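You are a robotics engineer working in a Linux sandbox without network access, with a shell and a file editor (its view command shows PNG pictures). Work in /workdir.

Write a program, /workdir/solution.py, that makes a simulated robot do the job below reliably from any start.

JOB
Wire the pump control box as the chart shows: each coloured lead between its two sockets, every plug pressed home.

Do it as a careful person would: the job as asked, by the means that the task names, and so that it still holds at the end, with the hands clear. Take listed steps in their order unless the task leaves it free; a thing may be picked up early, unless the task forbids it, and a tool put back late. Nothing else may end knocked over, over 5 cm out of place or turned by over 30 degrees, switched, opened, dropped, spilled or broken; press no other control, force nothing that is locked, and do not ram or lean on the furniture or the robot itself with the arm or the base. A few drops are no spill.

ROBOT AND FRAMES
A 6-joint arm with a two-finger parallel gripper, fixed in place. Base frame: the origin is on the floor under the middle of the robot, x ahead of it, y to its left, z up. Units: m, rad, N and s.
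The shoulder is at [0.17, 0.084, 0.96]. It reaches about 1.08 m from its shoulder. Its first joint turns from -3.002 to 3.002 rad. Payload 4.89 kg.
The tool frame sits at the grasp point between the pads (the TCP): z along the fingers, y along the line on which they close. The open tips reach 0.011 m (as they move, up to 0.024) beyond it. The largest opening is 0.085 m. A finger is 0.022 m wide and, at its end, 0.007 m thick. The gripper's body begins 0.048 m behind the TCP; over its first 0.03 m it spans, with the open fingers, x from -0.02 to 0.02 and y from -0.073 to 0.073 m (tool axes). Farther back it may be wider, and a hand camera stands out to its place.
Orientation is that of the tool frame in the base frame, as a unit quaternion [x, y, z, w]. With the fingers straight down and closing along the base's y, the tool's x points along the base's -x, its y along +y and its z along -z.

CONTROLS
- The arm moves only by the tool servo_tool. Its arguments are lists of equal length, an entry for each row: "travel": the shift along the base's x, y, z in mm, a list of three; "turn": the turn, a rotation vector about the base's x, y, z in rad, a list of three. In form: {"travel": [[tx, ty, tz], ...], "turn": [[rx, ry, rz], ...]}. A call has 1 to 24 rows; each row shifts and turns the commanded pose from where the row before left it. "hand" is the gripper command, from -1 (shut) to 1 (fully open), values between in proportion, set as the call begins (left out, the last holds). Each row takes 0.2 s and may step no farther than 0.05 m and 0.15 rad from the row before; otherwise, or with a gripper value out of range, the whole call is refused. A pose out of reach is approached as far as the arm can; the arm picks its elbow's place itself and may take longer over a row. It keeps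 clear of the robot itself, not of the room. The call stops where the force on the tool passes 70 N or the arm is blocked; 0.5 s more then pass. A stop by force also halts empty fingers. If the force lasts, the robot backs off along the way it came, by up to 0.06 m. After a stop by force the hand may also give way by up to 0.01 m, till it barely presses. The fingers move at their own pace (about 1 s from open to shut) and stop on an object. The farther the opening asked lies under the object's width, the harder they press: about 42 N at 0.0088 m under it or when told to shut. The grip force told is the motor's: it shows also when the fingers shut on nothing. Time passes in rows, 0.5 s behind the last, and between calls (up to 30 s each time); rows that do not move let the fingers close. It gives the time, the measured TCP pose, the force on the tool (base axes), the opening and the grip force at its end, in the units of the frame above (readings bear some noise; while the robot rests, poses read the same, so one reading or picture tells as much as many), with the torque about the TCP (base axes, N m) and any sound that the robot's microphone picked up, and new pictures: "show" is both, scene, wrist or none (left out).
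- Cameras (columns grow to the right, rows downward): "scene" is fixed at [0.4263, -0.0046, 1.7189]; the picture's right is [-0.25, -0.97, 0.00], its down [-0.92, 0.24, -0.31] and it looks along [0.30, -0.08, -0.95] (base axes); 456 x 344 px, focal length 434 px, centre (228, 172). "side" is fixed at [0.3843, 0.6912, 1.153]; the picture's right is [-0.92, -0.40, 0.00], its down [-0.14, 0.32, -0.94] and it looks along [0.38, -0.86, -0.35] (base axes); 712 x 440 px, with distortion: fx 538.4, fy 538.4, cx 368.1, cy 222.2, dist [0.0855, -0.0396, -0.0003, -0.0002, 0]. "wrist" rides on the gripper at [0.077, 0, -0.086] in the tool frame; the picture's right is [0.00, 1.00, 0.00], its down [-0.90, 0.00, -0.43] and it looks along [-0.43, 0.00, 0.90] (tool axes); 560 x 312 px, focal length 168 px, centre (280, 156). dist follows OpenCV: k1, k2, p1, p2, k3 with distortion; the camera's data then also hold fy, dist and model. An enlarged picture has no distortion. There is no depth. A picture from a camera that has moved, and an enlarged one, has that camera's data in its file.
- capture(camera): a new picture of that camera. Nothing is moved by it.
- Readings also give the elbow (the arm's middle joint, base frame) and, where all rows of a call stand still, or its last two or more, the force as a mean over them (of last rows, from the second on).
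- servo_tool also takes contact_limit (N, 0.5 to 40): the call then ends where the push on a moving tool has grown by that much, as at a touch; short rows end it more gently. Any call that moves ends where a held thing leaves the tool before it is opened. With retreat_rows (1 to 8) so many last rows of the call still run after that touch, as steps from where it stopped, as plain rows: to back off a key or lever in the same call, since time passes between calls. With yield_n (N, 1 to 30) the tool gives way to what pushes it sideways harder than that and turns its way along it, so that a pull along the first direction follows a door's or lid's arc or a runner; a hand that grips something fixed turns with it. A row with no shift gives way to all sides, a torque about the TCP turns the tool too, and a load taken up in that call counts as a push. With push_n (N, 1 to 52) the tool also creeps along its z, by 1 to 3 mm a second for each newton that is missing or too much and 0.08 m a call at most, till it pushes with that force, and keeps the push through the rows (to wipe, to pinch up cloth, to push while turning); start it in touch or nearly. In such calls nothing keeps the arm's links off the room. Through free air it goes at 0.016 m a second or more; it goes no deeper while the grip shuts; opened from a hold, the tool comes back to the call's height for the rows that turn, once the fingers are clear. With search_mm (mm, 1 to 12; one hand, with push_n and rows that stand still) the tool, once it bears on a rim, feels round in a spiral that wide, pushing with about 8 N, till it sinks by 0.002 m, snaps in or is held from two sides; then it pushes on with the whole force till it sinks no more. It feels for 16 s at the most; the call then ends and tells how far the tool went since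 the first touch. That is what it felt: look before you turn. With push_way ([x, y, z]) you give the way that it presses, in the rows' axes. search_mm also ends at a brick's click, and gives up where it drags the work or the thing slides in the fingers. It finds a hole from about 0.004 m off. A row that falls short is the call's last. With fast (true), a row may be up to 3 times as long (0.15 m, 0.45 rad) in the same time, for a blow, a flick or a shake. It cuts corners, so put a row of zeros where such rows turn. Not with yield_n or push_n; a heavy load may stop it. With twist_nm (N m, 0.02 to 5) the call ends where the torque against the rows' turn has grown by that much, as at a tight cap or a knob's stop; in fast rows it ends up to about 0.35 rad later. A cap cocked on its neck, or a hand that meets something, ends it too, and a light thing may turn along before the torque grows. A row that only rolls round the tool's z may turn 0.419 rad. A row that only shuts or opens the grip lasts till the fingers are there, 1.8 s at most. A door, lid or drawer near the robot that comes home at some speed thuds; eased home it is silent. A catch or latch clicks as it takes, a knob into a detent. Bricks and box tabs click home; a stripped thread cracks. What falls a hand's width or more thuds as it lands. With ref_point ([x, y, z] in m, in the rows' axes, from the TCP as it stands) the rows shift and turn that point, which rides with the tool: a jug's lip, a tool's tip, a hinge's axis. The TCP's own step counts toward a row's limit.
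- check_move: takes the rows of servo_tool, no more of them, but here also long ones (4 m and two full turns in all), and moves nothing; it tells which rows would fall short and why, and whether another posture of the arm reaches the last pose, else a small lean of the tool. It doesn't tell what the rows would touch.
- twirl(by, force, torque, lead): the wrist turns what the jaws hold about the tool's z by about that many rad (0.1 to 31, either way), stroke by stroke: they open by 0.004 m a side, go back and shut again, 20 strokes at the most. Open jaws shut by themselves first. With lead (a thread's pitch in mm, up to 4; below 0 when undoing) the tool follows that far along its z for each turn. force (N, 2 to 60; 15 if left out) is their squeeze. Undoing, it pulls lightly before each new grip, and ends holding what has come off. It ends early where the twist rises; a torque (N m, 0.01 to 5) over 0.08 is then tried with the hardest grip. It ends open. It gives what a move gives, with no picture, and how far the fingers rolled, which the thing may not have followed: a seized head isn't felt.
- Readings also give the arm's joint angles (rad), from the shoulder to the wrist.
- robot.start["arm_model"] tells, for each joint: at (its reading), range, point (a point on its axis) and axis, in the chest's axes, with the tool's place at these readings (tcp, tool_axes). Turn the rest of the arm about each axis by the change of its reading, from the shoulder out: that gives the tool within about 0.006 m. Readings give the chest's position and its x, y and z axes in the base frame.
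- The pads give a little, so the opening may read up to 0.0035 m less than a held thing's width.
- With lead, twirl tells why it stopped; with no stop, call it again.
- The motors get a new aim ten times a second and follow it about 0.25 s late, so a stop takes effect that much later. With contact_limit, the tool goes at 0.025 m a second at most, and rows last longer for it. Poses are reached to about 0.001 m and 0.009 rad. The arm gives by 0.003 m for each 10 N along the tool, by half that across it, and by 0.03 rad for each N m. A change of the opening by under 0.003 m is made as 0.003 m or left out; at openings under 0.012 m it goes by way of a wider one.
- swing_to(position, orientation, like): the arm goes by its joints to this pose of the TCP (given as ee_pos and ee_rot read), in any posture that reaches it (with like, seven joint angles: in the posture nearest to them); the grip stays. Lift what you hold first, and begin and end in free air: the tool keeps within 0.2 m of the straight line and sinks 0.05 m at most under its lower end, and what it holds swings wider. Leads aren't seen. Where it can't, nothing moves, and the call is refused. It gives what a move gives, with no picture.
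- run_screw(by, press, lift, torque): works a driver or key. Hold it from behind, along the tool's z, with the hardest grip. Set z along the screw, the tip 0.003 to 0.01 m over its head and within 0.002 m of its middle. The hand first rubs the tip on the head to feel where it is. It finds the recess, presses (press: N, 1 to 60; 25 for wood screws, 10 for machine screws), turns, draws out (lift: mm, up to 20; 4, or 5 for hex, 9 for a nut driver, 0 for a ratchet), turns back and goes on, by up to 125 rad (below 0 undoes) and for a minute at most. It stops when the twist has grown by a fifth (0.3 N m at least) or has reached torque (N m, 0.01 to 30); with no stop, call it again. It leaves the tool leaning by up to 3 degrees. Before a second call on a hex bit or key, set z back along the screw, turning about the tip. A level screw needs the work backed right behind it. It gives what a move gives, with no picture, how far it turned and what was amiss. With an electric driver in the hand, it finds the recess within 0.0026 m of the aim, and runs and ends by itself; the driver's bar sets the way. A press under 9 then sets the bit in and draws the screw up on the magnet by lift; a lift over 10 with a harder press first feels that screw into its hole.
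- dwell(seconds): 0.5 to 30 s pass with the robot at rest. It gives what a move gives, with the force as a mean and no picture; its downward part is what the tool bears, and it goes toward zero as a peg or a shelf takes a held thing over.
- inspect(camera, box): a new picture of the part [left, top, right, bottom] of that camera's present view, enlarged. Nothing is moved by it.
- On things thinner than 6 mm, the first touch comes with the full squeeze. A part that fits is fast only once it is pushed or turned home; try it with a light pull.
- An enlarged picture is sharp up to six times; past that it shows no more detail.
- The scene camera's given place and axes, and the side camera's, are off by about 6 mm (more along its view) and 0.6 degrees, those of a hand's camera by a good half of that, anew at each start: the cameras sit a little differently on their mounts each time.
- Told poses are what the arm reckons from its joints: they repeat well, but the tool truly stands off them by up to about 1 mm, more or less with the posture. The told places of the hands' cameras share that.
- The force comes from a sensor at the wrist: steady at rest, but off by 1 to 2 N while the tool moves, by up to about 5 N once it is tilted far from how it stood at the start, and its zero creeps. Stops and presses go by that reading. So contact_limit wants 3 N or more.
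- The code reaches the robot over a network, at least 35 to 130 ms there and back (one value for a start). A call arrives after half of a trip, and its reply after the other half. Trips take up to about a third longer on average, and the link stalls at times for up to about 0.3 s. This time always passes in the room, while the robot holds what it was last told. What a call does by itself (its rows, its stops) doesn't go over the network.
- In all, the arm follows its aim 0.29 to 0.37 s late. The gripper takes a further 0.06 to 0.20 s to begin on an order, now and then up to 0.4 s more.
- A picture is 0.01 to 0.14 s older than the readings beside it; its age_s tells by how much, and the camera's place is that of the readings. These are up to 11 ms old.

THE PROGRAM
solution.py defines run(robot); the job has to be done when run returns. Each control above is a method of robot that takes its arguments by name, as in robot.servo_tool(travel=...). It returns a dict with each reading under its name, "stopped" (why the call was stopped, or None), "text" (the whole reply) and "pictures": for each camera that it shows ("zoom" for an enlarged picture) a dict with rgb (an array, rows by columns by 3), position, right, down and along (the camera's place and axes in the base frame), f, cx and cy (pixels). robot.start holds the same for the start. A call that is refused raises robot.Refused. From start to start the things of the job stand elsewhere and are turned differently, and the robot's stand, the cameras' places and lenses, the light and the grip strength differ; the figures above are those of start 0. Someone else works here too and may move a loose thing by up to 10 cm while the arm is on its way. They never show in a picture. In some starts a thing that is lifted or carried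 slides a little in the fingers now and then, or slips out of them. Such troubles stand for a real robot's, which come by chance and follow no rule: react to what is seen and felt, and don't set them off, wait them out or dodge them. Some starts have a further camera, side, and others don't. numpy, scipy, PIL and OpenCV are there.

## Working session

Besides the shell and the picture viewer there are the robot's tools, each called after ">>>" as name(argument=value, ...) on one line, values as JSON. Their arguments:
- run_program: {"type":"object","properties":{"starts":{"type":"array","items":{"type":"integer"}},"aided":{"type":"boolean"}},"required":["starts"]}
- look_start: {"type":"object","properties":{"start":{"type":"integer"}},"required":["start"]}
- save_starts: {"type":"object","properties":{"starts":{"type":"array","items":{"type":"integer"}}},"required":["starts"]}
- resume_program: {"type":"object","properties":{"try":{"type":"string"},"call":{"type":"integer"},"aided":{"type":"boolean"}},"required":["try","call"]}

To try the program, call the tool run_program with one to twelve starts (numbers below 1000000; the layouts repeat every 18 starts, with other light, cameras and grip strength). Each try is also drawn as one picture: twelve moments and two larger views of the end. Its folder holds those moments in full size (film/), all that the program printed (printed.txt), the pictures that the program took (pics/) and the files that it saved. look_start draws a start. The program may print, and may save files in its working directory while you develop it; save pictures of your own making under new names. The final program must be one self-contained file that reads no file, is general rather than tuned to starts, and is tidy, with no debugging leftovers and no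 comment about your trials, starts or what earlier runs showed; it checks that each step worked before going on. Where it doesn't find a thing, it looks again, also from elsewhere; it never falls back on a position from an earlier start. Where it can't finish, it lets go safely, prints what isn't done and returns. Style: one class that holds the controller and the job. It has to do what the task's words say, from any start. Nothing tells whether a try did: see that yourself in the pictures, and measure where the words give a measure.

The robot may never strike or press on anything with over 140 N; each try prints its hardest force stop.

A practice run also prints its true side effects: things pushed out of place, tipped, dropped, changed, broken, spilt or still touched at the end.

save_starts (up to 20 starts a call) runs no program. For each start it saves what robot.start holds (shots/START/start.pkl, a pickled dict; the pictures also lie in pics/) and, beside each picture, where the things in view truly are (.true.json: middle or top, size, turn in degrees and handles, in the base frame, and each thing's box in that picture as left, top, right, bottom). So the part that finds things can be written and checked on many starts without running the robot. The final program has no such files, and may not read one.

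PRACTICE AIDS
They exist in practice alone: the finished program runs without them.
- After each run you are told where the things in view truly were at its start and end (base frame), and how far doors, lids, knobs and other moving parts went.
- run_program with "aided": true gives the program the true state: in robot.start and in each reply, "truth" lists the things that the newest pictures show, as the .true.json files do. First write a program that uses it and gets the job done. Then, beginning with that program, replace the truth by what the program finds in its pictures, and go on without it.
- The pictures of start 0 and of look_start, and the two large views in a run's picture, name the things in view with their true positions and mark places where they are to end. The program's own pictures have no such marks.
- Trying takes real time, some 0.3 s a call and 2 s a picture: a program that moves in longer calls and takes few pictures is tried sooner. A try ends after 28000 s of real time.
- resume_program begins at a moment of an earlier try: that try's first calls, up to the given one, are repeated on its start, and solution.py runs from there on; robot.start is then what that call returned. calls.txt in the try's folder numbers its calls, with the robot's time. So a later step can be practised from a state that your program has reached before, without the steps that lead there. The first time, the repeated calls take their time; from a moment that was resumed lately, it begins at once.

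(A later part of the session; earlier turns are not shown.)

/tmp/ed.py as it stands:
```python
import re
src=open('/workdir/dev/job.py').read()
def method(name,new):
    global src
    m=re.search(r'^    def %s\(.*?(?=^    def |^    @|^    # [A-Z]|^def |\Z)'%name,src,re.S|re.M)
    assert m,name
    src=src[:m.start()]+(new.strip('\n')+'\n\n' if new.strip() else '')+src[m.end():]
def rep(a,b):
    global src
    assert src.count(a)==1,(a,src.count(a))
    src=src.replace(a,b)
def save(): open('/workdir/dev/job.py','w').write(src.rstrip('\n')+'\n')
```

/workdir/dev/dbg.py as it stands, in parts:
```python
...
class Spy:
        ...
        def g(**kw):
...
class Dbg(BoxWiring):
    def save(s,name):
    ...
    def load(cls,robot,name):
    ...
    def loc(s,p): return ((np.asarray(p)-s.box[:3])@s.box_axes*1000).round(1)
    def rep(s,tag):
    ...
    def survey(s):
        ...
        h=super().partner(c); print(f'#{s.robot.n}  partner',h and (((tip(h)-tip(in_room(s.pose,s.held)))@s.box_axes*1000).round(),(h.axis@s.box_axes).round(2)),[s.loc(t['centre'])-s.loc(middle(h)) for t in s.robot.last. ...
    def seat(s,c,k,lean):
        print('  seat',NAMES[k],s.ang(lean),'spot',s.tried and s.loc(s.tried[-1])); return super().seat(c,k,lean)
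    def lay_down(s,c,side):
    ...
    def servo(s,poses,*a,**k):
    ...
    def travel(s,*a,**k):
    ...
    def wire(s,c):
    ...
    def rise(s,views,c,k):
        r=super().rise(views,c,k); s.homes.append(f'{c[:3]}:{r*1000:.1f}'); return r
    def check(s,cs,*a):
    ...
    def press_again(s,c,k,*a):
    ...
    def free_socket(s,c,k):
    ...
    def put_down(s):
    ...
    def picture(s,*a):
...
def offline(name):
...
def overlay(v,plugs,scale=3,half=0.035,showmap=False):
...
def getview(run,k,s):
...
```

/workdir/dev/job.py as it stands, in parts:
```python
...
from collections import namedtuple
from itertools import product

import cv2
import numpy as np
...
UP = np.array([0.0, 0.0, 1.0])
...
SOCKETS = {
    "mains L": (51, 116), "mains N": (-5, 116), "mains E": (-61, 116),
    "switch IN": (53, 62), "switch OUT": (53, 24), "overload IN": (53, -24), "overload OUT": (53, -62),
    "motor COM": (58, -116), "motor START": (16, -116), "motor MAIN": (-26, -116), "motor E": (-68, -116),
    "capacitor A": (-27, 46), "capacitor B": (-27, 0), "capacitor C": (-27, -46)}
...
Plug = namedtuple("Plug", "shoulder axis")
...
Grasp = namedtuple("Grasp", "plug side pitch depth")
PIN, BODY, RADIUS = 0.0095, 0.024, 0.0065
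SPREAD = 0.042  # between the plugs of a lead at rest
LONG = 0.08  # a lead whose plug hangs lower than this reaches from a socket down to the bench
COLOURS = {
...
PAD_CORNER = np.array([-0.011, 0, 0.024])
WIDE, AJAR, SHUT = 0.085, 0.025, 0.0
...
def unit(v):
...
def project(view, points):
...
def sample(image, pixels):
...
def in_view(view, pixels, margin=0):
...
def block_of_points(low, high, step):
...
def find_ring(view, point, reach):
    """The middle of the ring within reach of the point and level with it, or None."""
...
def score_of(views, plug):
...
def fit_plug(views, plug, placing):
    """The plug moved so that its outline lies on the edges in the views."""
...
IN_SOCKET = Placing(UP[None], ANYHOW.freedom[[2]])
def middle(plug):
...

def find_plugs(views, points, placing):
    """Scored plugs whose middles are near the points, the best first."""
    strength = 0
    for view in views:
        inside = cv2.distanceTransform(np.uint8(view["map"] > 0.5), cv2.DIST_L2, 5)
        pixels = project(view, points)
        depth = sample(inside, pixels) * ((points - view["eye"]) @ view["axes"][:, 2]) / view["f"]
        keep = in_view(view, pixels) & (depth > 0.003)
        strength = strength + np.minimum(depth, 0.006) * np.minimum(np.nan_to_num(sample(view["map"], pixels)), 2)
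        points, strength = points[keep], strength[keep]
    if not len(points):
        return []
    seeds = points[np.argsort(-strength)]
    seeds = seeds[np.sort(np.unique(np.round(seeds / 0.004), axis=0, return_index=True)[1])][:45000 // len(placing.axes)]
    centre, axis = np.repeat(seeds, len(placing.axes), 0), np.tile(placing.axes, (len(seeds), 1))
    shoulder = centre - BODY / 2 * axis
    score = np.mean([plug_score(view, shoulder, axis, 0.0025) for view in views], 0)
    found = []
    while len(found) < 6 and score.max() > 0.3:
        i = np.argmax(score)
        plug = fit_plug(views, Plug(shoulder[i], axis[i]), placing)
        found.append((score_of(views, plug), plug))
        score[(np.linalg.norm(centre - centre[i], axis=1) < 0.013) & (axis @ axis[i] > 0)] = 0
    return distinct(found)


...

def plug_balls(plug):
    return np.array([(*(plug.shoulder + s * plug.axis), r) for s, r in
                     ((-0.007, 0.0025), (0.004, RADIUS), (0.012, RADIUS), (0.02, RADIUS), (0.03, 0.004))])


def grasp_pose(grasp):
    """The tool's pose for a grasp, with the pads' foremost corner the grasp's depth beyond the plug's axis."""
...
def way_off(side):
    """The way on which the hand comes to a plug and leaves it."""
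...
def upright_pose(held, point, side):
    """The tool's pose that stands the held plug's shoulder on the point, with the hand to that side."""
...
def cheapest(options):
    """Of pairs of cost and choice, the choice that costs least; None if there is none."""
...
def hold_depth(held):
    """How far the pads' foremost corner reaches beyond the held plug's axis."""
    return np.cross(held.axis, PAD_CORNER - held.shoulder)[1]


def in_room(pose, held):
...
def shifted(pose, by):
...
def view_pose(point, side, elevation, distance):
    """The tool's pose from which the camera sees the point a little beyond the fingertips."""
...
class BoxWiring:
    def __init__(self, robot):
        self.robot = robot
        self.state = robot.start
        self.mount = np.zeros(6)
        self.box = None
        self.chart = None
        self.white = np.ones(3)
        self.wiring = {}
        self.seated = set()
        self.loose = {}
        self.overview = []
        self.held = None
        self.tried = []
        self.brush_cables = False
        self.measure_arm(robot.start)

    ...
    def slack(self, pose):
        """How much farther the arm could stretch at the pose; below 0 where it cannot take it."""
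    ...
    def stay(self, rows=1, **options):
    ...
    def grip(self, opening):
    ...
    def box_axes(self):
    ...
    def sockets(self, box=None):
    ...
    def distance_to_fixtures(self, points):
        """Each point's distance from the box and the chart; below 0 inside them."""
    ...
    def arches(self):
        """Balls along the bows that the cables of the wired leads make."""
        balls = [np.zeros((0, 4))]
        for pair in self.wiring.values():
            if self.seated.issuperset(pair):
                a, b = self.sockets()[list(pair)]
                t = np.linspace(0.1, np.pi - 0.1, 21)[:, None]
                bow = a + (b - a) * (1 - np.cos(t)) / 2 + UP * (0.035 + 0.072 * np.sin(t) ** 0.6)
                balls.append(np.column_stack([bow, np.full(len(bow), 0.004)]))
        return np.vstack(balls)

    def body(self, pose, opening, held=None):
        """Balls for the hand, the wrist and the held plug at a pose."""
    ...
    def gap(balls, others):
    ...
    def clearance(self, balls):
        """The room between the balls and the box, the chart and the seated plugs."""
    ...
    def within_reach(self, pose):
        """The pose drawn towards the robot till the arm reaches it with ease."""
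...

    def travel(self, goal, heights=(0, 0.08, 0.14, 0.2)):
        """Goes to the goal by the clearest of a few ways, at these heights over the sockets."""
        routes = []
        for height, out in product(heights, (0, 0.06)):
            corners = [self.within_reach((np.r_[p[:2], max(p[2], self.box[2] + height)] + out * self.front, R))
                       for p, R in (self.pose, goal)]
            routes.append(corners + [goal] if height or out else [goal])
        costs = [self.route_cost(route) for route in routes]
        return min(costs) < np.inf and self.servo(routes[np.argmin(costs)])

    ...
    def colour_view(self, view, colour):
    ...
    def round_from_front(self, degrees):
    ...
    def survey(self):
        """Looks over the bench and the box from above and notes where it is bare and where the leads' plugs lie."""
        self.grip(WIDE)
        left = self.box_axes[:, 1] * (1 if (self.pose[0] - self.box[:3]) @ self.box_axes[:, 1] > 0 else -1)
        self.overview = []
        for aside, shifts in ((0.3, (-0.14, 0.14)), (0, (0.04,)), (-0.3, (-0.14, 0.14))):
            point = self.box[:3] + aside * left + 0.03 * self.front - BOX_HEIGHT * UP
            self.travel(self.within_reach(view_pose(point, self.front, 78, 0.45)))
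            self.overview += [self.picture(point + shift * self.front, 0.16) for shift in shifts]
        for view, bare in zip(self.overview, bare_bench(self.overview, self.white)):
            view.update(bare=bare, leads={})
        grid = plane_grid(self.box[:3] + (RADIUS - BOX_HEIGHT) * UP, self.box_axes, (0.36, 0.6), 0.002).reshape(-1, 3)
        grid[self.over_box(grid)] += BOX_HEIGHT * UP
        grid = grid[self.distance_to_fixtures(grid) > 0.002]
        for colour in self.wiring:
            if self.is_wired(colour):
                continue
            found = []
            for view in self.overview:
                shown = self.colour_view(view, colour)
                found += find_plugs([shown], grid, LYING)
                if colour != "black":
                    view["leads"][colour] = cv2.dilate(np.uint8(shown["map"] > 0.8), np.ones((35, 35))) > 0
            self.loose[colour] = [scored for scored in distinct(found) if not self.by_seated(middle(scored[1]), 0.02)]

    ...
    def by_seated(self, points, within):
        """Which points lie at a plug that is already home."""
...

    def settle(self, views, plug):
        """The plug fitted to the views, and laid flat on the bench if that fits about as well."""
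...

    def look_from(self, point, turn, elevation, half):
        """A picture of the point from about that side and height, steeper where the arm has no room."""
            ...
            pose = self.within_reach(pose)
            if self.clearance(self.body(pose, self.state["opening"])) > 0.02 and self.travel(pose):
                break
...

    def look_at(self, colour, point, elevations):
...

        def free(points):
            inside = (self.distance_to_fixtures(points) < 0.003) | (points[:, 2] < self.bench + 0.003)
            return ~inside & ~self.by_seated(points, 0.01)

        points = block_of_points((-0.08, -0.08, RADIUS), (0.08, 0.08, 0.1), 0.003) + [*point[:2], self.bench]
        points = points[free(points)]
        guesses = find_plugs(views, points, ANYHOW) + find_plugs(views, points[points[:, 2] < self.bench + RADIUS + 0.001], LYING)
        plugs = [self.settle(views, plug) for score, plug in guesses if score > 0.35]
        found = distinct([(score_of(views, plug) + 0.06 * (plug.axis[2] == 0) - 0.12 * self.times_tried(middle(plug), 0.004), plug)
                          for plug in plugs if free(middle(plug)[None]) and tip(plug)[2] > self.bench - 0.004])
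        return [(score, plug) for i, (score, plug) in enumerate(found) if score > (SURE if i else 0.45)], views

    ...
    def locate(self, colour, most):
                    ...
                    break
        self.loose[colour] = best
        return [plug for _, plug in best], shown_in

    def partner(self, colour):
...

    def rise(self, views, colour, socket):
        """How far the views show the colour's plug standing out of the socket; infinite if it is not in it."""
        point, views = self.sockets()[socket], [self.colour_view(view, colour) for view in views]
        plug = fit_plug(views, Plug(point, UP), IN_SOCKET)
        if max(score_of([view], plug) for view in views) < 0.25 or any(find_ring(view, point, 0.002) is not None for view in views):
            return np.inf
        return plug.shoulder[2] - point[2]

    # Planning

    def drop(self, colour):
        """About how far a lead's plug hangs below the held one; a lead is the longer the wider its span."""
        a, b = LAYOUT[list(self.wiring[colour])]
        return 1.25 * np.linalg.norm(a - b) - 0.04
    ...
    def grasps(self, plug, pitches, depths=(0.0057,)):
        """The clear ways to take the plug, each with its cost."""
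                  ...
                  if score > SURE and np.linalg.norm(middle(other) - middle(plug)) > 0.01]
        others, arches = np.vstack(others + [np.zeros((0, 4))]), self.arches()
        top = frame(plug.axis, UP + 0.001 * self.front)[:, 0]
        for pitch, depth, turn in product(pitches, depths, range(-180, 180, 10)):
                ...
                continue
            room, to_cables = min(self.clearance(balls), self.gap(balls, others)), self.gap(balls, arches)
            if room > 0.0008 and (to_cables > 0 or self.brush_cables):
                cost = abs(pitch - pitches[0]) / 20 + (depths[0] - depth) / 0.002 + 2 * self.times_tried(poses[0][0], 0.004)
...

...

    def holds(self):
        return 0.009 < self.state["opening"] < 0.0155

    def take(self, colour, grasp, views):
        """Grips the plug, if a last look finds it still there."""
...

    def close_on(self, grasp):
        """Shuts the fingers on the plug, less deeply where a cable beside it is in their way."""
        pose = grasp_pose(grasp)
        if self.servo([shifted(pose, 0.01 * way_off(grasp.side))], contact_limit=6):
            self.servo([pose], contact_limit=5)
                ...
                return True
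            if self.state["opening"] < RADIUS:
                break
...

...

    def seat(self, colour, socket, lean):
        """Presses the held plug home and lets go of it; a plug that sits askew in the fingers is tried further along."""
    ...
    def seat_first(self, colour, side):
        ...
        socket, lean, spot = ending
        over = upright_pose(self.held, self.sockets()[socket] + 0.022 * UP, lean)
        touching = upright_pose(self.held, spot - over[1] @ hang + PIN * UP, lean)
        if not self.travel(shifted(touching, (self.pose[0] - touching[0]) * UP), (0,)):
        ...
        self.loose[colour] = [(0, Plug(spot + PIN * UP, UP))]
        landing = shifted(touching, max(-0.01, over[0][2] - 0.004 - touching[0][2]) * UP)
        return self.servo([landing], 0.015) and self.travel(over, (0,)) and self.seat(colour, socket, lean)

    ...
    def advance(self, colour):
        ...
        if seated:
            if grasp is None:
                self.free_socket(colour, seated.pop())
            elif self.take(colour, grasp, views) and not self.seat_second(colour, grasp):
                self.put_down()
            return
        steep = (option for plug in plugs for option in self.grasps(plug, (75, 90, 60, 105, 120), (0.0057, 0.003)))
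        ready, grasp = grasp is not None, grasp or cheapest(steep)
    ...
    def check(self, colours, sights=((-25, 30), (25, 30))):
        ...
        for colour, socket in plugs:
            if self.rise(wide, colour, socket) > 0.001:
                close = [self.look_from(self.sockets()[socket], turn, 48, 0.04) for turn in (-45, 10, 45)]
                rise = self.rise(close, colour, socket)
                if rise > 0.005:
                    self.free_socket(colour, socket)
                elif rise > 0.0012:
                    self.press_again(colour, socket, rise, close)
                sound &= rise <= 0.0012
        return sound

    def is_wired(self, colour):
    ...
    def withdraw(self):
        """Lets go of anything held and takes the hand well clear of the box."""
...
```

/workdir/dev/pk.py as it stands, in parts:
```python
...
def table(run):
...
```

View /workdir/dev/m1.png

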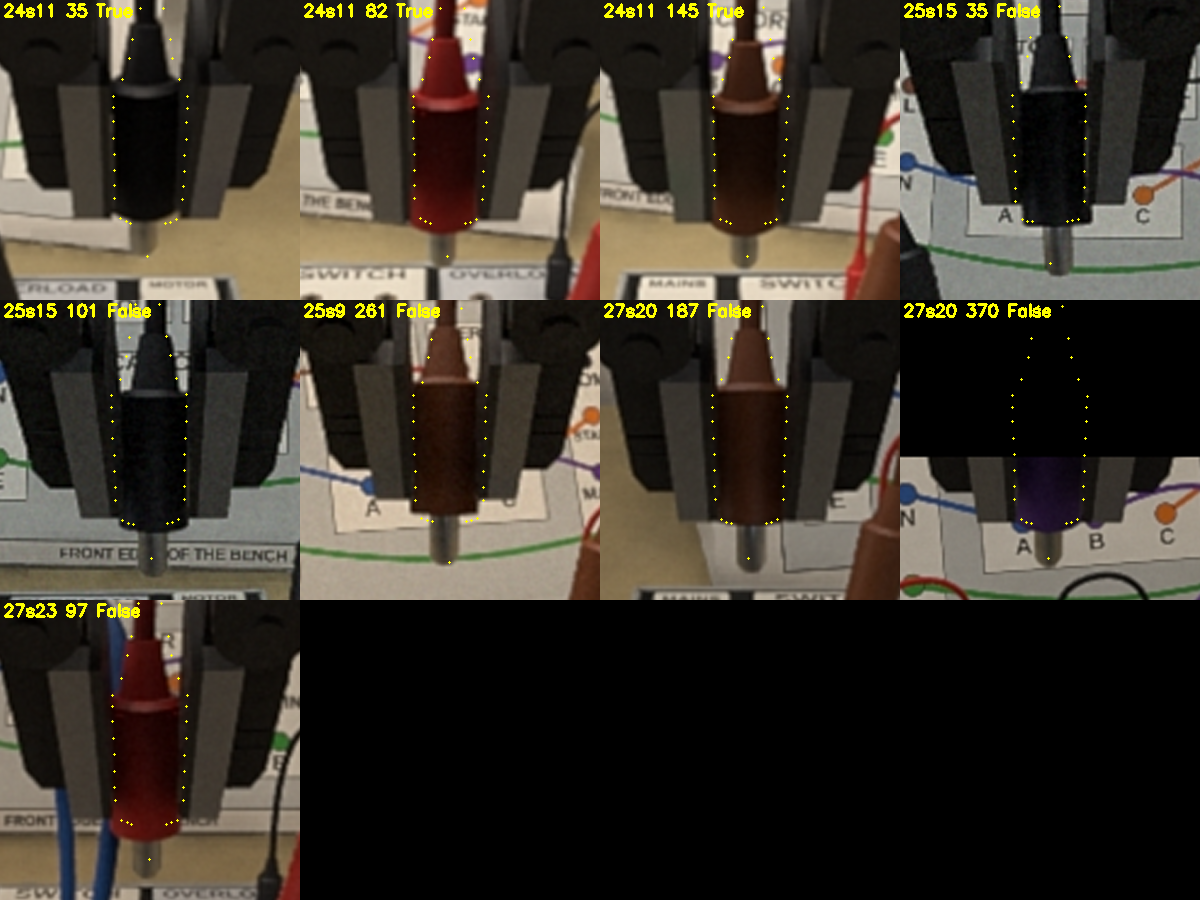

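```bash
cd /workdir; cat > dev/t23.py <<'E'
import glob,re,os,numpy as np,sys
sys.path.insert(0,'/workdir/dev')
from job import SOCKETS
num=lambda t:np.array([float(x) for x in re.findall(r'-?\d+\.?\d*',t)])
out={}
for d in sorted(glob.glob('/workdir/runs/%s_start*'%sys.argv[1])):
    try: L=open(d+'/log.txt').read().split('\n')
    except: continue
    for i,l in enumerate(L):
        if l.startswith('=='): col=l.split()[1].split('_')[-1]
        if ' partner ' in l and i+1<len(L):
            j=i+1
            while not L[j].startswith('  seat') and j<i+3: j+=1
            m=re.match(r'  seat (\w+ \w+) (-?\d+) spot (.*)',L[j])
            if not m: continue
            hang=num(l.split('partner')[1].split(')')[0]); sock=np.array(SOCKETS[m[1]]); spot=num(m[3])[:2]
            k=j+1
            while k<len(L) and ' look ' not in L[k]: k+=1
            if k>=len(L) or not any('snap' in x for x in L[j:k]) or sum(' press ' in x for x in L[j:k])>2: continue
            if "['" not in L[k]: k+=1
            if "['" not in L[k]: continue
            f=num(L[k].split("['")[1].split("'")[0]); t=f[1:4]-9.5*f[4:7]
            pol=lambda v:'%3.0f@%4.0f'%(np.hypot(*v[:2]),np.degrees(np.arctan2(v[1],v[0])))
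            a=np.radians(int(m[2])); R=np.array([[np.cos(a),-np.sin(a)],[np.sin(a),np.cos(a)]])
            out.setdefault(col,[]).append(f"{os.path.basename(d)[1:].replace('_start','s'):6} {m[1][-7:]:7} {m[2]:>4} hang {pol(R@hang[:2]) if len(hang) else '  ?':8} spot {pol(spot-sock)} tip {pol(t[:2]-sock)} z{t[2]:.0f} up{f[6]:.2f}")
for c in sys.argv[2:]:
    print(c); print('\n'.join(out[c]))
E
python3 dev/t23.py '02[457]' blue orange brown
```

```text
blue
24s11  mains N  -30 hang  31@ -99 spot  71@-106 tip  39@ -84 z-0 up-0.17
24s11  mains N  -90 hang  69@ -96 spot  87@ -97 tip  49@-101 z-0 up0.99
24s13  mains N  -45 hang  34@-108 spot  71@-108 tip  69@-111 z1 up0.96
24s14  mains N  -30 hang  33@-100 spot  71@-106 tip  69@-106 z-0 up0.96
24s8   mains N  -15 hang  34@ -98 spot  70@-103 tip  68@-105 z-0 up0.95
25s12  mains N  -30 hang  33@-102 spot  71@-106 tip  69@-105 z1 up0.97
25s15  mains N  -15 hang  29@-101 spot  70@-103 tip  69@ -97 z-0 up0.96
25s16  mains N  -30 hang  32@-104 spot  71@-108 tip  32@-105 z-34 up0.97
25s16  mains N  -90 hang   ?      spot  87@ -97 tip  45@-142 z-3 up0.97
25s16  mains N  -90 hang   ?      spot  91@-110 tip  79@-117 z0 up0.94
25s17  mains N  -45 hang  33@-106 spot  71@-108 tip  69@-110 z1 up0.95
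25s7   mains N  -30 hang  37@ -96 spot  71@-106 tip  69@-106 z-0 up0.96
25s9   mains N  -30 hang  28@-105 spot  71@-108 tip  76@-102 z0 up0.94
27s18  mains N  -30 hang  32@-102 spot  71@-106 tip  70@-107 z1 up0.96
27s19  mains N  -30 hang  32@ -98 spot  71@-106 tip  32@ -97 z-35 up0.98
27s19  mains N  -90 hang   ?      spot  87@ -97 tip  31@-100 z-35 up0.97
27s19  mains N  -75 hang  34@-105 spot  91@-110 tip  79@-111 z2 up0.93
27s20  mains N  -30 hang  34@ -96 spot  71@-106 tip  68@-109 z-0 up0.96
27s21  mains N  -45 hang  34@-107 spot  71@-108 tip  70@-110 z-0 up0.96
27s24  mains N  -30 hang  35@ -98 spot  71@-106 tip  49@-104 z-0 up1.00
orange
24s11  r START   75 hang  47@ 110 spot  77@ 119 tip  72@ 124 z-1 up0.91
24s13  r START   90 hang  47@ 124 spot  80@ 122 tip  75@ 130 z1 up0.98
24s14  citor C   15 hang  39@ -60 spot  82@ -59 tip  77@ -60 z0 up0.94
24s8   r START   75 hang  43@ 114 spot  79@ 120 tip  75@ 126 z-0 up0.96
25s12  r START   75 hang  45@ 108 spot  76@ 117 tip  73@ 125 z1 up0.96
25s15  r START   90 hang  46@ 122 spot  79@ 120 tip  74@ 128 z-0 up0.98
25s16  r START   90 hang  46@ 123 spot  80@ 122 tip  78@ 129 z1 up0.96
25s17  r START   75 hang  44@ 113 spot  77@ 119 tip  73@ 124 z1 up0.93
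25s7   r START   75 hang  43@ 113 spot  77@ 119 tip  73@ 126 z1 up0.98
25s9   citor C    0 hang  40@ -67 spot  81@ -61 tip  74@ -63 z0 up0.93
27s18  r START   75 hang  40@ 121 spot  79@ 120 tip  75@ 126 z1 up0.97
27s19  r START   90 hang  46@ 122 spot  79@ 120 tip  74@ 128 z2 up0.97
27s20  r START   75 hang  42@ 121 spot  79@ 120 tip  76@ 126 z1 up0.97
27s21  citor C   30 hang  32@ -58 spot  82@ -59 tip  83@ -54 z0 up0.93
27s23  r START   75 hang  44@ 113 spot  77@ 119 tip  74@ 125 z-0 up0.96
27s24  r START   75 hang  40@ 121 spot  79@ 120 tip  75@ 126 z1 up0.97
brown
24s11  mains L  -15 hang  30@ -82 spot  56@ -87 tip  55@ -91 z-0 up0.99
24s13  mains L  -15 hang  33@ -82 spot  56@ -87 tip  60@ -81 z1 up0.98
24s14  mains L  -15 hang  33@ -82 spot  56@ -87 tip  46@ -71 z1 up0.97
24s8   mains L  -15 hang  33@ -84 spot  56@ -87 tip  64@ -75 z0 up0.93
25s12  mains L  -15 hang  30@ -85 spot  56@ -87 tip  54@ -70 z1 up0.94
25s15  mains L  -15 hang  32@ -85 spot  56@ -87 tip  38@ -76 z-0 up0.97
25s16  mains L  -15 hang  30@ -84 spot  56@ -87 tip  51@ -81 z-0 up0.98
25s17  mains L  -15 hang  29@ -80 spot  56@ -87 tip  58@ -83 z1 up0.97
25s7   itch IN    0 hang  30@  73 spot  55@  89 tip  79@  93 z-6 up0.94
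25s9   mains L  -60 hang   ?      spot  51@ -66 tip  59@ -96 z1 up0.84
27s18  mains L  -15 hang  30@ -85 spot  56@ -87 tip  49@ -69 z1 up0.95
27s19  mains L  -15 hang  30@ -82 spot  56@ -87 tip  57@ -71 z2 up0.93
27s20  itch IN    0 hang  32@ 122 spot  55@  92 tip  60@ 110 z0 up0.90
27s21  mains L    0 hang  32@ -79 spot  56@ -87 tip  61@ -97 z-0 up0.96
27s23  mains L    0 hang  29@ -74 spot  56@ -87 tip  54@ -81 z1 up0.99
27s24  mains L    0 hang  29@ -72 spot  56@ -87 tip  38@ -72 z-0 up0.99
```

```bash
cd /workdir; for r in 027_start19:276 027_start24:0 027_start18:0 027_start20:0 025_start16:0; do d=${r%%:*}; n=$(sed -n '/_blue call/,$p' runs/$d/log.txt | grep -m1 partner | sed 's/#\([0-9]*\).*/\1/'); echo $d $(awk -v n=$n '$1>=n && $1<=n+7 {printf "%s(%.1f) ", substr($NF,1,3), $2-p} {p=$2}' runs/$d/calls.txt); done
```

```text
027_start19 ins(0.7) ser(2.3) dwe(3.6) ser(2.7) ser(1.2) ser(1.3) ser(2.3) ser(2.3)
027_start24 ins(0.7) ser(2.2) dwe(3.6) ser(2.7) ser(0.9) ser(1.3) ser(2.2) ser(2.3)
027_start18 ins(0.6) ser(2.1) dwe(3.6) ser(2.7) ser(1.1) ser(1.3) ser(2.3) ser(2.4)
027_start20 ins(0.7) ser(2.1) dwe(3.6) ser(2.7) ser(0.9) ser(1.4) ser(2.3) ser(2.3)
025_start16 ins(0.8) ser(2.0) dwe(3.6) ser(2.7) ser(1.1) ser(1.3) ser(2.3) ser(2.3)
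```

```bash
cd /workdir; cat > dev/t24.py <<'E'
from dbg import *
import pk,re
ims=[]
for run,col in (('025_start7','brown'),('027_start20','brown')):
    L=open(f'/workdir/runs/{run}/log.txt').read().split('\n'); s=offline(f'{run}_{col}'); T=pk.table(run)
    for i,l in enumerate(L):
        if 'take False' in l and len(ims)<8:
            n=int(l.split()[0][1:]); k=max(x for x in T if x<=n)
            v=s.colour_view(getview(run,k,s),col)
            at=np.array([float(x) for x in re.findall(r'-?\d+\.?\d*',l.split('[')[1].split(']')[0])])
            cands=[np.array([float(x) for x in re.findall(r'-?\d+\.?\d*',t)]) for ll in L[:i] if ' look ' in ll and "['" in ll for t in re.findall(r"'(.*?)'",ll)]
            c=[c for c in cands if np.linalg.norm(c[1:4]-at)<2][-1]
            pl=Plug(s.box[:3]+s.box_axes@c[1:4]/1000,unit(s.box_axes@c[4:7]))
            print(run,l,k,n-k,score_of([v],pl))
            ims+=[overlay(v,[pl],2),overlay(v,[pl],2,showmap=True)]
ims+=[ims[0]*0]*(-len(ims)%4)
cv2.imwrite('m1.png',np.vstack([np.hstack(ims[i:i+4]) for i in range(0,len(ims),4)]))
E
cd dev; python3 t24.py; grep -n "take\|laid" ../runs/027_start20/log.txt | sed -n 5,7p
```

```text
025_start7 #173  take False [149. 126. -36.] 120 -3  0.0257 170 3 0.74228853
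025_start7 #182  take False [190. 124. -36.] 105 -4  0.0257 179 3 0.6969473
025_start7 #191  take False [148. 127. -36.] 120 -4  0.0257 188 3 0.79566365
025_start7 #200  take False [190. 124. -36.] 120 -3  0.0257 197 3 0.71102804
23:#95  take True [ 10. 258. -36.] 75 -24 5.2 0.012
26:#101  laid (40 280 -36|-0.50 0.87 0.00) -1.0
28:#110  take True [ 39. 281. -36.] 35 34 5.4 0.012
```

View /workdir/dev/m1.png

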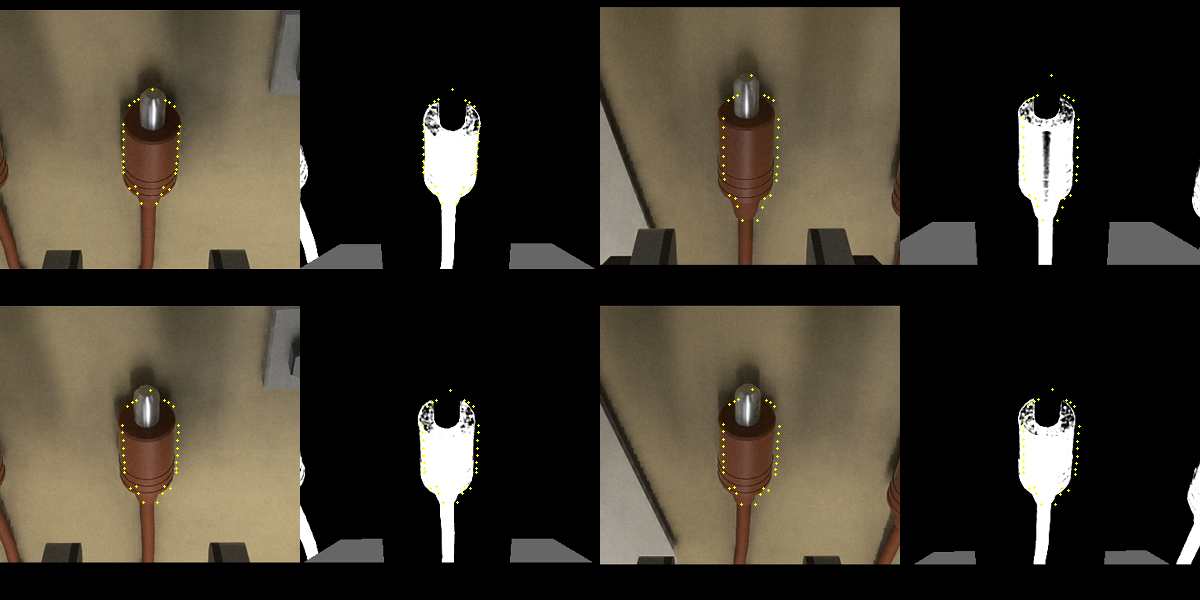

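```bash
cd /workdir; cat > /tmp/e1.py <<'E'
exec(open('/tmp/ed.py').read())
rep('''    """How far the pads' foremost corner reaches beyond the held plug's axis."""
    return np.cross(held.axis, PAD_CORNER - held.shoulder)[1]''','''    """How far the pads' foremost corner reaches beyond the held plug's axis."""
    return np.cross(held.axis, [PAD_CORNER, PAD_CORNER * [-1, 1, 1]] - held.shoulder)[:, 1].max()''')
rep('''PIN, BODY, RADIUS = 0.0095, 0.024, 0.0065
''','''PIN, BODY, RADIUS = 0.0095, 0.024, 0.0065
CABLE = 0.0022  # its radius
''')
rep('''def find_plugs(views, points, placing):''','''def depth_in_colour(view, points):
    """How far inside the border of the view's colour each point shows."""
    inside = cv2.distanceTransform(np.uint8(view["map"] > 0.5), cv2.DIST_L2, 5)
    pixels = project(view, points)
    return in_view(view, pixels) * sample(inside, pixels) * ((points - view["eye"]) @ view["axes"][:, 2]) / view["f"]


def lead_points(views, points):
    """Those of the points that show in the colour in all the views."""
    for view in views:
        points = points[depth_in_colour(view, points) > 0.0008]
    return points


def thinned(points, step):
    return points[np.sort(np.unique(np.round(points / step), axis=0, return_index=True)[1])]


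def straight_pieces(points):
    """The middle and the direction of each piece of cable that the points form."""
    for centre in thinned(points, 0.01):
        near = points[np.linalg.norm(points - centre, axis=1) < 0.01]
        if len(near) > 7:
            spread, axes = np.linalg.eigh(np.cov(near.T))
            if spread[1] < 0.0017 ** 2 and spread[2] > 0.004 ** 2:
                yield near.mean(0), axes[:, 2]


def find_plugs(views, points, placing):''')
rep('''        inside = cv2.distanceTransform(np.uint8(view["map"] > 0.5), cv2.DIST_L2, 5)
        pixels = project(view, points)
        depth = sample(inside, pixels) * ((points - view["eye"]) @ view["axes"][:, 2]) / view["f"]
        keep = in_view(view, pixels) & (depth > 0.003)
        strength = strength + np.minimum(depth, 0.006) * np.minimum(np.nan_to_num(sample(view["map"], pixels)), 2)
        points, strength = points[keep], strength[keep]
''','''        depth, shown = depth_in_colour(view, points), np.nan_to_num(sample(view["map"], project(view, points)))
        strength = strength + np.minimum(depth, 0.006) * np.minimum(shown, 2)
        points, strength = points[depth > 0.003], strength[depth > 0.003]
''')
rep('''    seeds = points[np.argsort(-strength)]
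    seeds = seeds[np.sort(np.unique(np.round(seeds / 0.004), axis=0, return_index=True)[1])][:45000 // len(placing.axes)]
''','''    seeds = thinned(points[np.argsort(-strength)], 0.004)[:45000 // len(placing.axes)]
''')
rep('''def plug_balls(plug):''','''def balls_at(points, radius):
    return np.column_stack([points, np.full(len(points), radius)])


def plug_balls(plug):''')
rep('''                balls.append(np.column_stack([bow, np.full(len(bow), 0.004)]))''','''                balls.append(balls_at(bow, 0.004))''')
rep('''        self.held = None
        self.tried = []
''','''        self.surveys = 0
        self.held = None
        self.held_radius = RADIUS
        self.neighbours = np.zeros((0, 4))
        self.tried = []
''')
rep('''    def travel(self, goal, heights=(0, 0.08, 0.14, 0.2)):''','''    def travel(self, goal, heights=(0, 0.08, 0.14, 0.2), step=0.04):''')
rep('''self.servo(routes[np.argmin(costs)])''','''self.servo(routes[np.argmin(costs)], step)''')
rep('''        self.overview = []
        for aside, shifts in''','''        turn, elevation = ((0, 78), (25, 68), (-25, 68))[self.surveys % 3]
        self.overview, self.surveys = [], self.surveys + 1
        for aside, shifts in''')
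rep('''view_pose(point, self.front, 78, 0.45)''','''view_pose(point, self.round_from_front(turn), elevation, 0.45)''')
rep('''            if self.clearance(self.body(pose, self.state["opening"])) > 0.02 and self.travel(pose):''',
'''            if self.slack(pose) > 0 and self.clearance(self.body(pose, self.state["opening"])) > 0.02 and self.travel(pose):''')
rep('''
        def free(points):
            inside = (self.distance_to_fixtures(points) < 0.003) | (points[:, 2] < self.bench + 0.003)
            return ~inside & ~self.by_seated(points, 0.01)

        points = block_of_points((-0.08, -0.08, RADIUS), (0.08, 0.08, 0.1), 0.003) + [*point[:2], self.bench]
        points = points[free(points)]
''','''        points = block_of_points((-0.08, -0.08, RADIUS), (0.08, 0.08, 0.1), 0.003) + [*point[:2], self.bench]
        points = points[self.has_room(points)]
''')
rep('''if free(middle(plug)[None]) and''','''if self.has_room(middle(plug)[None]) and''')
rep('''    def settle(self, views, plug):''','''    def has_room(self, points):
        """At which points the middle of a loose plug could be."""
        inside = (self.distance_to_fixtures(points) < 0.003) | (points[:, 2] < self.bench + 0.003)
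        return ~inside & ~self.by_seated(points, 0.01)

    def settle(self, views, plug):''')
rep('''        self.loose[colour] = best
        return [plug for _, plug in best], shown_in
''','''        self.loose[colour] = best or self.loose[colour]
        plugs = [plug for _, plug in best]
        self.neighbours = self.leads_beside(colour, plugs, shown_in)
        return plugs, shown_in

    def leads_beside(self, colour, plugs, views):
        """Balls on other leads that lie so near the plugs that the fingers could catch them."""
        patch = block_of_points((-0.03, -0.03, CABLE), (0.03, 0.03, RADIUS), 0.002)
        points = np.vstack([patch[:0]] + [patch + [*middle(plug)[:2], self.bench] for plug in plugs])
        others = [other for other in self.loose if other not in (colour, "black")]
        found = [lead_points([self.colour_view(view, other) for view in views], points) for other in others]
        return balls_at(np.vstack([patch[:0]] + found), CABLE)

    def cable_pieces(self, colour, point):
        """Straight pieces of the lead's cable round the point, each standing in for a plug, the highest first."""
        views = [self.colour_view(self.look_from(point, turn, elevation, 0.1), colour)
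                 for turn, elevation in ((-45, 55), (0, 79), (45, 55))]
        points = lead_points(views, block_of_points((-0.13, -0.13, CABLE), (0.13, 0.13, 0.13), 0.002) + [*point[:2], self.bench])
        pieces = straight_pieces(points[self.distance_to_fixtures(points) > 0])
        pieces = sorted(pieces, key=lambda piece: -piece[0][2])[:16]
        return [Plug(centre - 0.014 * sign * way, sign * way) for centre, way in pieces for sign in (1, -1)]
''')
method('rise','''
    def rise(self, views, colour, socket):
        """How far the colour's plug stands out of the socket in each view that tells; infinite if the socket is open."""
        point, rises = self.sockets()[socket], []
        for view in views:
            view = self.colour_view(view, colour)
            plug = fit_plug([view], Plug(point, UP), IN_SOCKET)
            if score_of([view], plug) > 0.55:
                rises.append(plug.shoulder[2] - point[2])
            elif find_ring(view, point, 0.002) is not None:
                rises.append(np.inf)
        return rises
''')
rep('''            if self.rise(wide, colour, socket) > 0.001:
                close = [self.look_from(self.sockets()[socket], turn, 48, 0.04) for turn in (-45, 10, 45)]
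                rise = self.rise(close, colour, socket)
                if rise > 0.005:
                    self.free_socket(colour, socket)
                elif rise > 0.0012:
                    self.press_again(colour, socket, rise, close)
                sound &= rise <= 0.0012
''','''            rises = self.rise(wide, colour, socket)
            if median_low(rises or [np.inf]) > HOME:
                close = [self.look_from(self.sockets()[socket], turn, 48, 0.04) for turn in (-45, 10, 45)]
                rise = median_low(self.rise(close, colour, socket) or rises or [np.inf])
                if rise > 0.005:
                    self.free_socket(colour, socket)
                elif rise > HOME:
                    self.press_again(colour, socket, rise, close)
                sound &= rise <= HOME
''')
rep('''from itertools import product
''','''from itertools import product
from statistics import median_low
''')
rep('''SPREAD = 0.042''','''HOME = 0.0013  # a plug that is seen to stand out of its socket by more is not home
SPREAD = 0.042''')
rep('''        others, arches = np.vstack(others + [np.zeros((0, 4))]), self.arches()
''','''        others, cables = np.vstack(others + [np.zeros((0, 4))]), np.vstack([self.arches(), self.neighbours])
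''')
rep('''            room, to_cables = min(self.clearance(balls), self.gap(balls, others)), self.gap(balls, arches)
''','''            closing = np.vstack([balls] + [self.body(poses[0], opening) for opening in (0.019, 2 * RADIUS)])
            room, to_cables = min(self.clearance(balls), self.gap(balls, others)), self.gap(closing, cables)
''')
method('holds','''
    def holds(self):
        return self.held_radius * 2 - 0.0035 < self.state["opening"] < self.held_radius * 2 + 0.0025
''')
rep('''    def close_on(self, grasp):
        """Shuts the fingers on the plug, less deeply where a cable beside it is in their way."""
        pose = grasp_pose(grasp)
''','''    def close_on(self, grasp, radius=RADIUS):
        """Shuts the fingers on what has this radius, less deeply where something beside it is in their way."""
        pose, self.held_radius = grasp_pose(grasp), radius
''')
rep('''            if self.state["opening"] < RADIUS:''','''            if self.state["opening"] < radius:''')
rep('''    def seat(self, colour, socket, lean):''','''    def fish_out(self, colour):
        """Lifts a lead gently by its cable and lays it on the bench; tells whether there was a clear way to."""
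        point = ([middle(plug) for _, plug in self.loose[colour]] + [self.box[:3]])[0]
        pieces = self.cable_pieces(colour, point)
        grasp = cheapest(option for piece in pieces for option in self.grasps(piece, (90, 60), (0.005, 0.002)))
        if grasp is None:
            return False
        self.tried.append(grasp_pose(grasp)[0])
        if self.travel(shifted(grasp_pose(grasp), 0.035 * way_off(grasp.side))):
            self.grip(AJAR)
            if not self.close_on(grasp, CABLE):
                return True
            if self.servo([self.within_reach(shifted(self.pose, (self.drop(colour) + 0.05) * UP))], contact_limit=5):
                self.lay_down(colour, 0)
            else:
                self.put_down()
        return True

    def seat(self, colour, socket, lean):''')
rep('''        over = upright_pose(self.held, self.sockets()[socket] + 0.022 * UP, lean)
        touching =''','''        over = upright_pose(self.held, self.sockets()[socket] + (PIN + 0.006) * UP, lean)
        touching =''')
rep('''        landing = shifted(touching, max(-0.01, over[0][2] - 0.004 - touching[0][2]) * UP)
        return self.servo([landing], 0.015) and self.travel(over, (0,)) and self.seat(colour, socket, lean)''',
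'''        landing = shifted(touching, max(-0.01 if self.drop(colour) > LONG else -0.03, over[0][2] - touching[0][2]) * UP)
        return self.servo([landing], 0.015) and self.travel(over, (0,), 0.008) and self.seat(colour, socket, lean)''')
rep('''(75, 90, 60, 105, 120), (0.0057, 0.003)''','''(75, 90, 60, 105, 120), (0.0057, 0.002)''')
rep('''        if grasp is None:
            self.brush_cables = True
        elif''','''        if grasp is None:
            self.brush_cables |= not self.fish_out(colour)
        elif''')
save()
E
python3 /tmp/e1.py
python3 - <<'E'
s=open('/workdir/dev/dbg.py').read()
s=s.replace("r=super().rise(views,c,k); s.homes.append(f'{c[:3]}:{r*1000:.1f}'); return r","r=super().rise(views,c,k); s.homes.append(c[:3]+':'+'/'.join(f'{x*1000:.1f}' for x in r)); return r")
s=s.replace("    def seat(s,c,k,lean):\n","""    def fish_out(s,c):
        print(f'#{s.robot.n} FISH',c); r=super().fish_out(c); print(f'#{s.robot.n}  fished',r); return r
    def cable_pieces(s,*a):
        r=super().cable_pieces(*a); print('  pieces',len(r)//2,[tuple(int(x) for x in s.loc(middle(p))) for p in r[:8:2]]); return r
    def close_on(s,g,radius=RADIUS):
        r=super().close_on(g,radius)
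        if radius!=RADIUS: print(f'#{s.robot.n}  cable',r,s.pl(g.plug),g.pitch,g.depth,s.state['opening'])
        return r
    def leads_beside(s,*a):
        r=super().leads_beside(*a)
        if len(r): print('  beside',len(r),[round(s.gap(r,plug_balls(p))*1000) for p in a[1]])
        return r
    def seat(s,c,k,lean):
        s.picture(middle(in_room(s.pose,s.held)),0.02); print(f'#{s.robot.n}  inhand')
""")
open('/workdir/dev/dbg.py','w').write(s)
E
cat > dev/t25.py <<'E'
# false positives of leads_beside on earlier looks
from dbg import *
import pk,glob,re
for d in sorted(glob.glob('/workdir/runs/02[457]_start*')):
    run=os.path.basename(d); L=open(d+'/log.txt').read().split('\n'); T=pk.table(run); out=[]
    for i,l in enumerate(L):
        if l.startswith('==') and 'check' not in l and i+1<len(L) and "['" in L[i+1]:
            col=l.split()[1].split('_')[-1]; s=offline(f'{run}_{col}'); l=L[i+1]; n=int(l.split()[0][1:])
            if s.loose is None or col not in s.loose: continue
            views=[getview(run,k,s) for k in sorted(x for x in T if x<=n)[-2:]]
            cs=[np.array([float(x) for x in re.findall(r'-?\d+\.?\d*',t)]) for t in re.findall(r"'(.*?)'",l)]
            pl=[Plug(s.box[:3]+s.box_axes@c[1:4]/1000,unit(s.box_axes@c[4:7])) for c in cs]
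            r=BoxWiring.leads_beside(s,col,pl,views)
            if len(r): out.append(f'{col[:3]}@{n}:{len(r)}'+str([round(s.gap(r,plug_balls(p))*1000) for p in pl]))
    print(run,*out)
E
cd dev; python3 t25.py
```

```text
024_start11
024_start13 blu@232:239[2, 6]
024_start14 red@90:26[62, 21]
024_start8
025_start12 bla@25:75[53, 14]
025_start15
025_start16
025_start17 red@90:61[45, 6]
025_start7
025_start9 blu@423:10[22, 63]
027_start18 blu@218:57[17, 59]
027_start19
027_start20 bla@25:186[37, 0, 2] red@90:56[35, 0]
027_start21
027_start23 red@88:106[-1, 39]
027_start24
```

```bash
cd /workdir; cat >> dev/dbg.py <<'E'

def resume(robot,state,colours,check=False):
    import contextlib
    s=Dbg.load(robot,state); s.state=robot.start
    if 'clock' not in s.state: s.stay()
    with open('log.txt','w',buffering=1) as f, contextlib.redirect_stdout(f):
        for c in colours: s.wire(c)
        if check: s.check(list(s.wiring),((30, 40), (0, 50), (-30, 40)))
        s.withdraw()
    print('resumed',[(c,s.is_wired(c)) for c in colours])
E
cat > dev/rs.sh <<'E'
#!/bin/bash
# rs.sh state colours...
st=$1; shift
cat > /workdir/solution.py <<X
import sys; sys.path.insert(0,'/workdir/dev')
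from dbg import *
def run(robot):
    resume(robot,'$st','$*'.split())
X
python3 -c "import pickle;print(pickle.load(open('/workdir/dev/states/$st.pkl','rb'))['n'])"
E
chmod +x dev/rs.sh; dev/rs.sh 027_start23_orange blue
```

```text
Traceback (most recent call last):
  File "<string>", line 1, in <module>
    import pickle;print(pickle.load(open('/workdir/dev/states/027_start23_orange.pkl','rb'))['n'])
                        ~~~~~~~~~~~^^^^^^^^^^^^^^^^^^^^^^^^^^^^^^^^^^^^^^^^^^^^^^^^^^^^^^^^^
ModuleNotFoundError: No module named 'job'
```

>>> resume_program(try="027_start23", call=394)

```text
start 23: the program ran to its end; ended at 1187 s after 245 calls; force stops 0; side effects: none; picture: runs/028_start23/film.png
truly, at the start (base frame, m): brown lead middle [0.909, 0.302, 0.743]; brown plug middle [0.91, 0.239, 0.746], turned -18.0 degrees; brown plug middle [0.87, 0.252, 0.746], turned -18.0 degrees; red lead middle [0.778, 0.393, 0.743]; red plug middle [0.807, 0.337, 0.746], turned 8.0 degrees; red plug middle [0.766, 0.331, 0.746], turned 8.0 degrees; blue lead middle [0.738, 0.32, 0.743]; blue plug middle [0.777, 0.265, 0.746], turned 15.0 degrees; blue plug middle [0.737, 0.254, 0.746], turned 15.0 degrees; green lead middle [0.65, 0.44, 0.742]; green plug middle [0.629, 0.347, 0.746], turned -25.0 degrees; green plug middle [0.591, 0.364, 0.746], turned -25.0 degrees; black lead middle [0.969, -0.095, 0.743]; black plug middle [0.991, -0.035, 0.746], turned 0.0 degrees; black plug middle [0.949, -0.035, 0.746], turned 0.0 degrees; orange lead middle [0.877, -0.176, 0.743]
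truly, at the end (base frame, m): brown lead middle [0.824, 0.162, 0.853]; brown plug middle [0.823, 0.142, 0.794], turned -154.0 degrees; brown plug middle [0.82, 0.195, 0.794], turned -157.0 degrees; red lead middle [0.826, 0.079, 0.854]; red plug middle [0.823, 0.056, 0.794], turned -157.0 degrees; red plug middle [0.823, 0.104, 0.794], turned -163.0 degrees; blue lead middle [0.75, 0.135, 0.806]; blue plug middle [0.777, 0.174, 0.788], turned 41.0 degrees; blue plug middle [0.743, 0.125, 0.794], turned -113.0 degrees; green lead middle [0.65, 0.44, 0.742]; green plug middle [0.629, 0.347, 0.746], turned -25.0 degrees; green plug middle [0.591, 0.364, 0.746], turned -25.0 degrees; black lead middle [0.83, -0.009, 0.854]; black plug middle [0.823, 0.018, 0.794], turned 34.0 degrees; black plug middle [0.828, -0.036, 0.794], turned 37.0 degrees; orange lead middle [0.877, -0.176, 0.743]
resumed [('blue', False)]
```

```bash
cd /workdir; sed -i 's|^python3 -c|cd /workdir/dev; python3 -c|' dev/rs.sh; cat > dev/lg.sh <<'E'
#!/bin/bash
# compact log
sed -E 's/array| T=\[[^]]*\]|heard: | \[\]$//g; s/ +/ /g; s/\[ /[/g; s/\. / /g; s/\.\]/]/g; s/survey.*/survey/' /workdir/runs/$1*/log.txt | grep -v "touch 8\|inhand" | cut -c1-${W:-140}
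E
chmod +x dev/lg.sh; dev/lg.sh 028_start23 | head -70
```

```text
== 028_start23_blue call 394
#398 look blue [-20 179 -36] (70, 50)
#407 survey
#411 look blue [5 75 6] (70, 55) ['0.67 (17 91 -11|0.20 -0.91 -0.36)']
#415 look blue [5 75 6] (38, 26)
#415 FISH blue
 pieces 6 [(52, 76, 5), (88, 73, 2), (48, 78, 3), (47, 79, 3)]
#427 cable True (96 78 -5|-0.68 -0.33 0.65) 60 0.005 0.0026
#433 servo err 30.7 t=810.5 at=[59.4 239.1 -32.9] F=[0.1, 1.2, 3.2] open=0.0026 stop=TOUCH
#435 put down t=814.7 at=[-4 239.1 10.9] F=[0.8, 1.5, 0.5] open=0.0248 stop=None
#435 laid (60 240 -36|-1.00 0.00 0.00) 0
#435 fished True
#439 look blue [48 240 -36] (70, 50) ['0.97 (-24 246 -36|0.99 0.10 0.00)']
#443 servo err 3.3 t=830.3 at=[-3.9 248 -11.9] F=[-0.3, 1.0, 1.2] open=0.0248 stop=TOUCH
#444 take True [-24 246 -36] 75 -84 2.4 0.0119
#448 servo err 30.1 t=844.9 at=[-39.7 219.8 -35.6] F=[-0.2, 1.8, 1.4] open=0.0119 stop=TOUCH
#450 put down t=848.9 at=[-40.2 274.5 16.5] F=[0.2, 0.7, -0.7] open=0.0251 stop=None
#450 laid (-40 220 -36|0.00 1.00 0.00) 0.0
#454 look blue [-40 232 -36] (70, 50) ['0.97 (-41 250 -36|0.09 0.84 0.53)', '0.93 (-8 310 -36|-0.91 -0.42 0.00)']
#459 take True [-41 250 -36] 35 36 6.5 0.0129
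#467 partner None
 seat mains N -60 spot [-27 48 0]
#475 press 22 897.6 [-3.8 116.1 0.1] 20.5 ['snap']
#484 look blue [-27 48 22] (22, 13) ['0.97 (2 62 6|0.24 0.97 -0.00)']
#484 FREE blue mains N
#488 look blue [-5 116 12] (22, 13) ['0.98 (2 62 6|0.25 0.97 -0.01)', '0.92 (-4 116 -0|0.00 -0.01 1.00)']
#493 take True [-4 116 -0] 35 -32 5.3 0.0129
#494 servo err 0.4 t=927.2 at=[-3.6 116.2 70.3] F=[-0.1, 1.9, 0.1] open=0.0129 stop=None ['pop']
#499 partner None
 seat mains N -45 spot [-15 30 0]
#507 press 22 954.6 [-3.7 116 -0.4] 20.3 ['snap']
#516 look blue [-15 30 22] (22, 13) ['0.97 (-3 61 7|0.23 0.97 -0.02)']
#523 take False [-3 61 7] 45 -16 0.0248
#527 look blue [-0 72 6] (22, 13) ['0.95 (32 89 9|-0.96 0.25 -0.15)']
#527 FREE blue mains N
#531 look blue [-5 116 12] (22, 13) ['0.78 (30 88 9|-0.95 0.26 -0.15)', '0.74 (1 113 -0|-0.21 0.10 0.97)']
#536 take True [1 113 -0] 25 -145 5.6 0.0125
#537 servo err 2.3 t=1011.6 at=[-5.3 116.4 69 ] F=[-0.4, 0.9, -0.9] open=0.0125 stop=None ['pop']
#548 partner None
 seat capacitor A 15 spot [-6 117 0]
#556 press 22 1046.5 [-25.2 45.7 0.9] 22.6 ['snap']
#564 look blue [-6 117 22] (22, 13) ['0.87 (-47 86 4|0.73 -0.68 0.09)', '0.74 (-64 77 16|0.85 -0.53 -0.03)']
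#564 FREE blue capacitor A
#568 look blue [-27 46 12] (22, 13) ['0.97 (-27 46 0|-0.03 -0.01 1.00)', '0.95 (-47 86 4|0.74 -0.67 0.09)']
#573 take True [-27 46 0] 35 21 5.8 0.0129
#574 servo err 0.3 t=1075.5 at=[-26.7 46.3 70.2] F=[-0.5, 1.0, 0.6] open=0.0125 stop=None ['pop']
#585 partner None
 seat capacitor A 30 spot [-27 117 0]
#593 press 22 1107.8 [-25.7 45.2 0.7] 21.8 ['snap']
#601 look blue [-27 117 22] (22, 13) ['0.62 (-41 72 6|-0.96 0.11 0.24)']
#605 look blue [-27 117 22] (62, 45) ['0.98 (-61 81 7|0.88 -0.47 -0.03)']
#605 FREE blue capacitor A
#609 look blue [-27 46 12] (22, 13) ['0.91 (-27 46 0|-0.00 0.01 1.00)', '0.86 (-61 81 7|0.88 -0.47 -0.03)']
#614 take True [-27 46 0] 35 34 6.0 0.0125
#615 servo err 0.9 t=1146.9 at=[-26.9 46.4 70.2] F=[0.7, 1.0, 0.0] open=0.0125 stop=None ['pop']
#625 partner None
 seat capacitor A 0 spot [15 117 0]
#633 press 22 1177.8 [-25.8 45.1 1.3] 20.5 ['snap']
DONE blue False 1185.0
```

```bash
cd /workdir; python3 - <<'E'
import sys; sys.path.insert(0,'dev')
import pk
print(sorted(pk.table('028_start23'))[14:70])
E
python3 dev/pk.py 028_start23 3 0.75 439 452 454 463-467 484 497 499 516 527
```

```text
[421, 437, 439, 441, 452, 454, 456, 463, 464, 465, 467, 472, 482, 484, 486, 488, 490, 497, 499, 504, 514, 516, 518, 525, 527, 529, 531, 533, 540, 541, 542, 543, 545, 546, 547, 548, 553, 562, 564, 566, 568, 570, 577, 578, 579, 580, 582, 583, 584, 585, 590, 599, 601, 603, 605, 607]
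```

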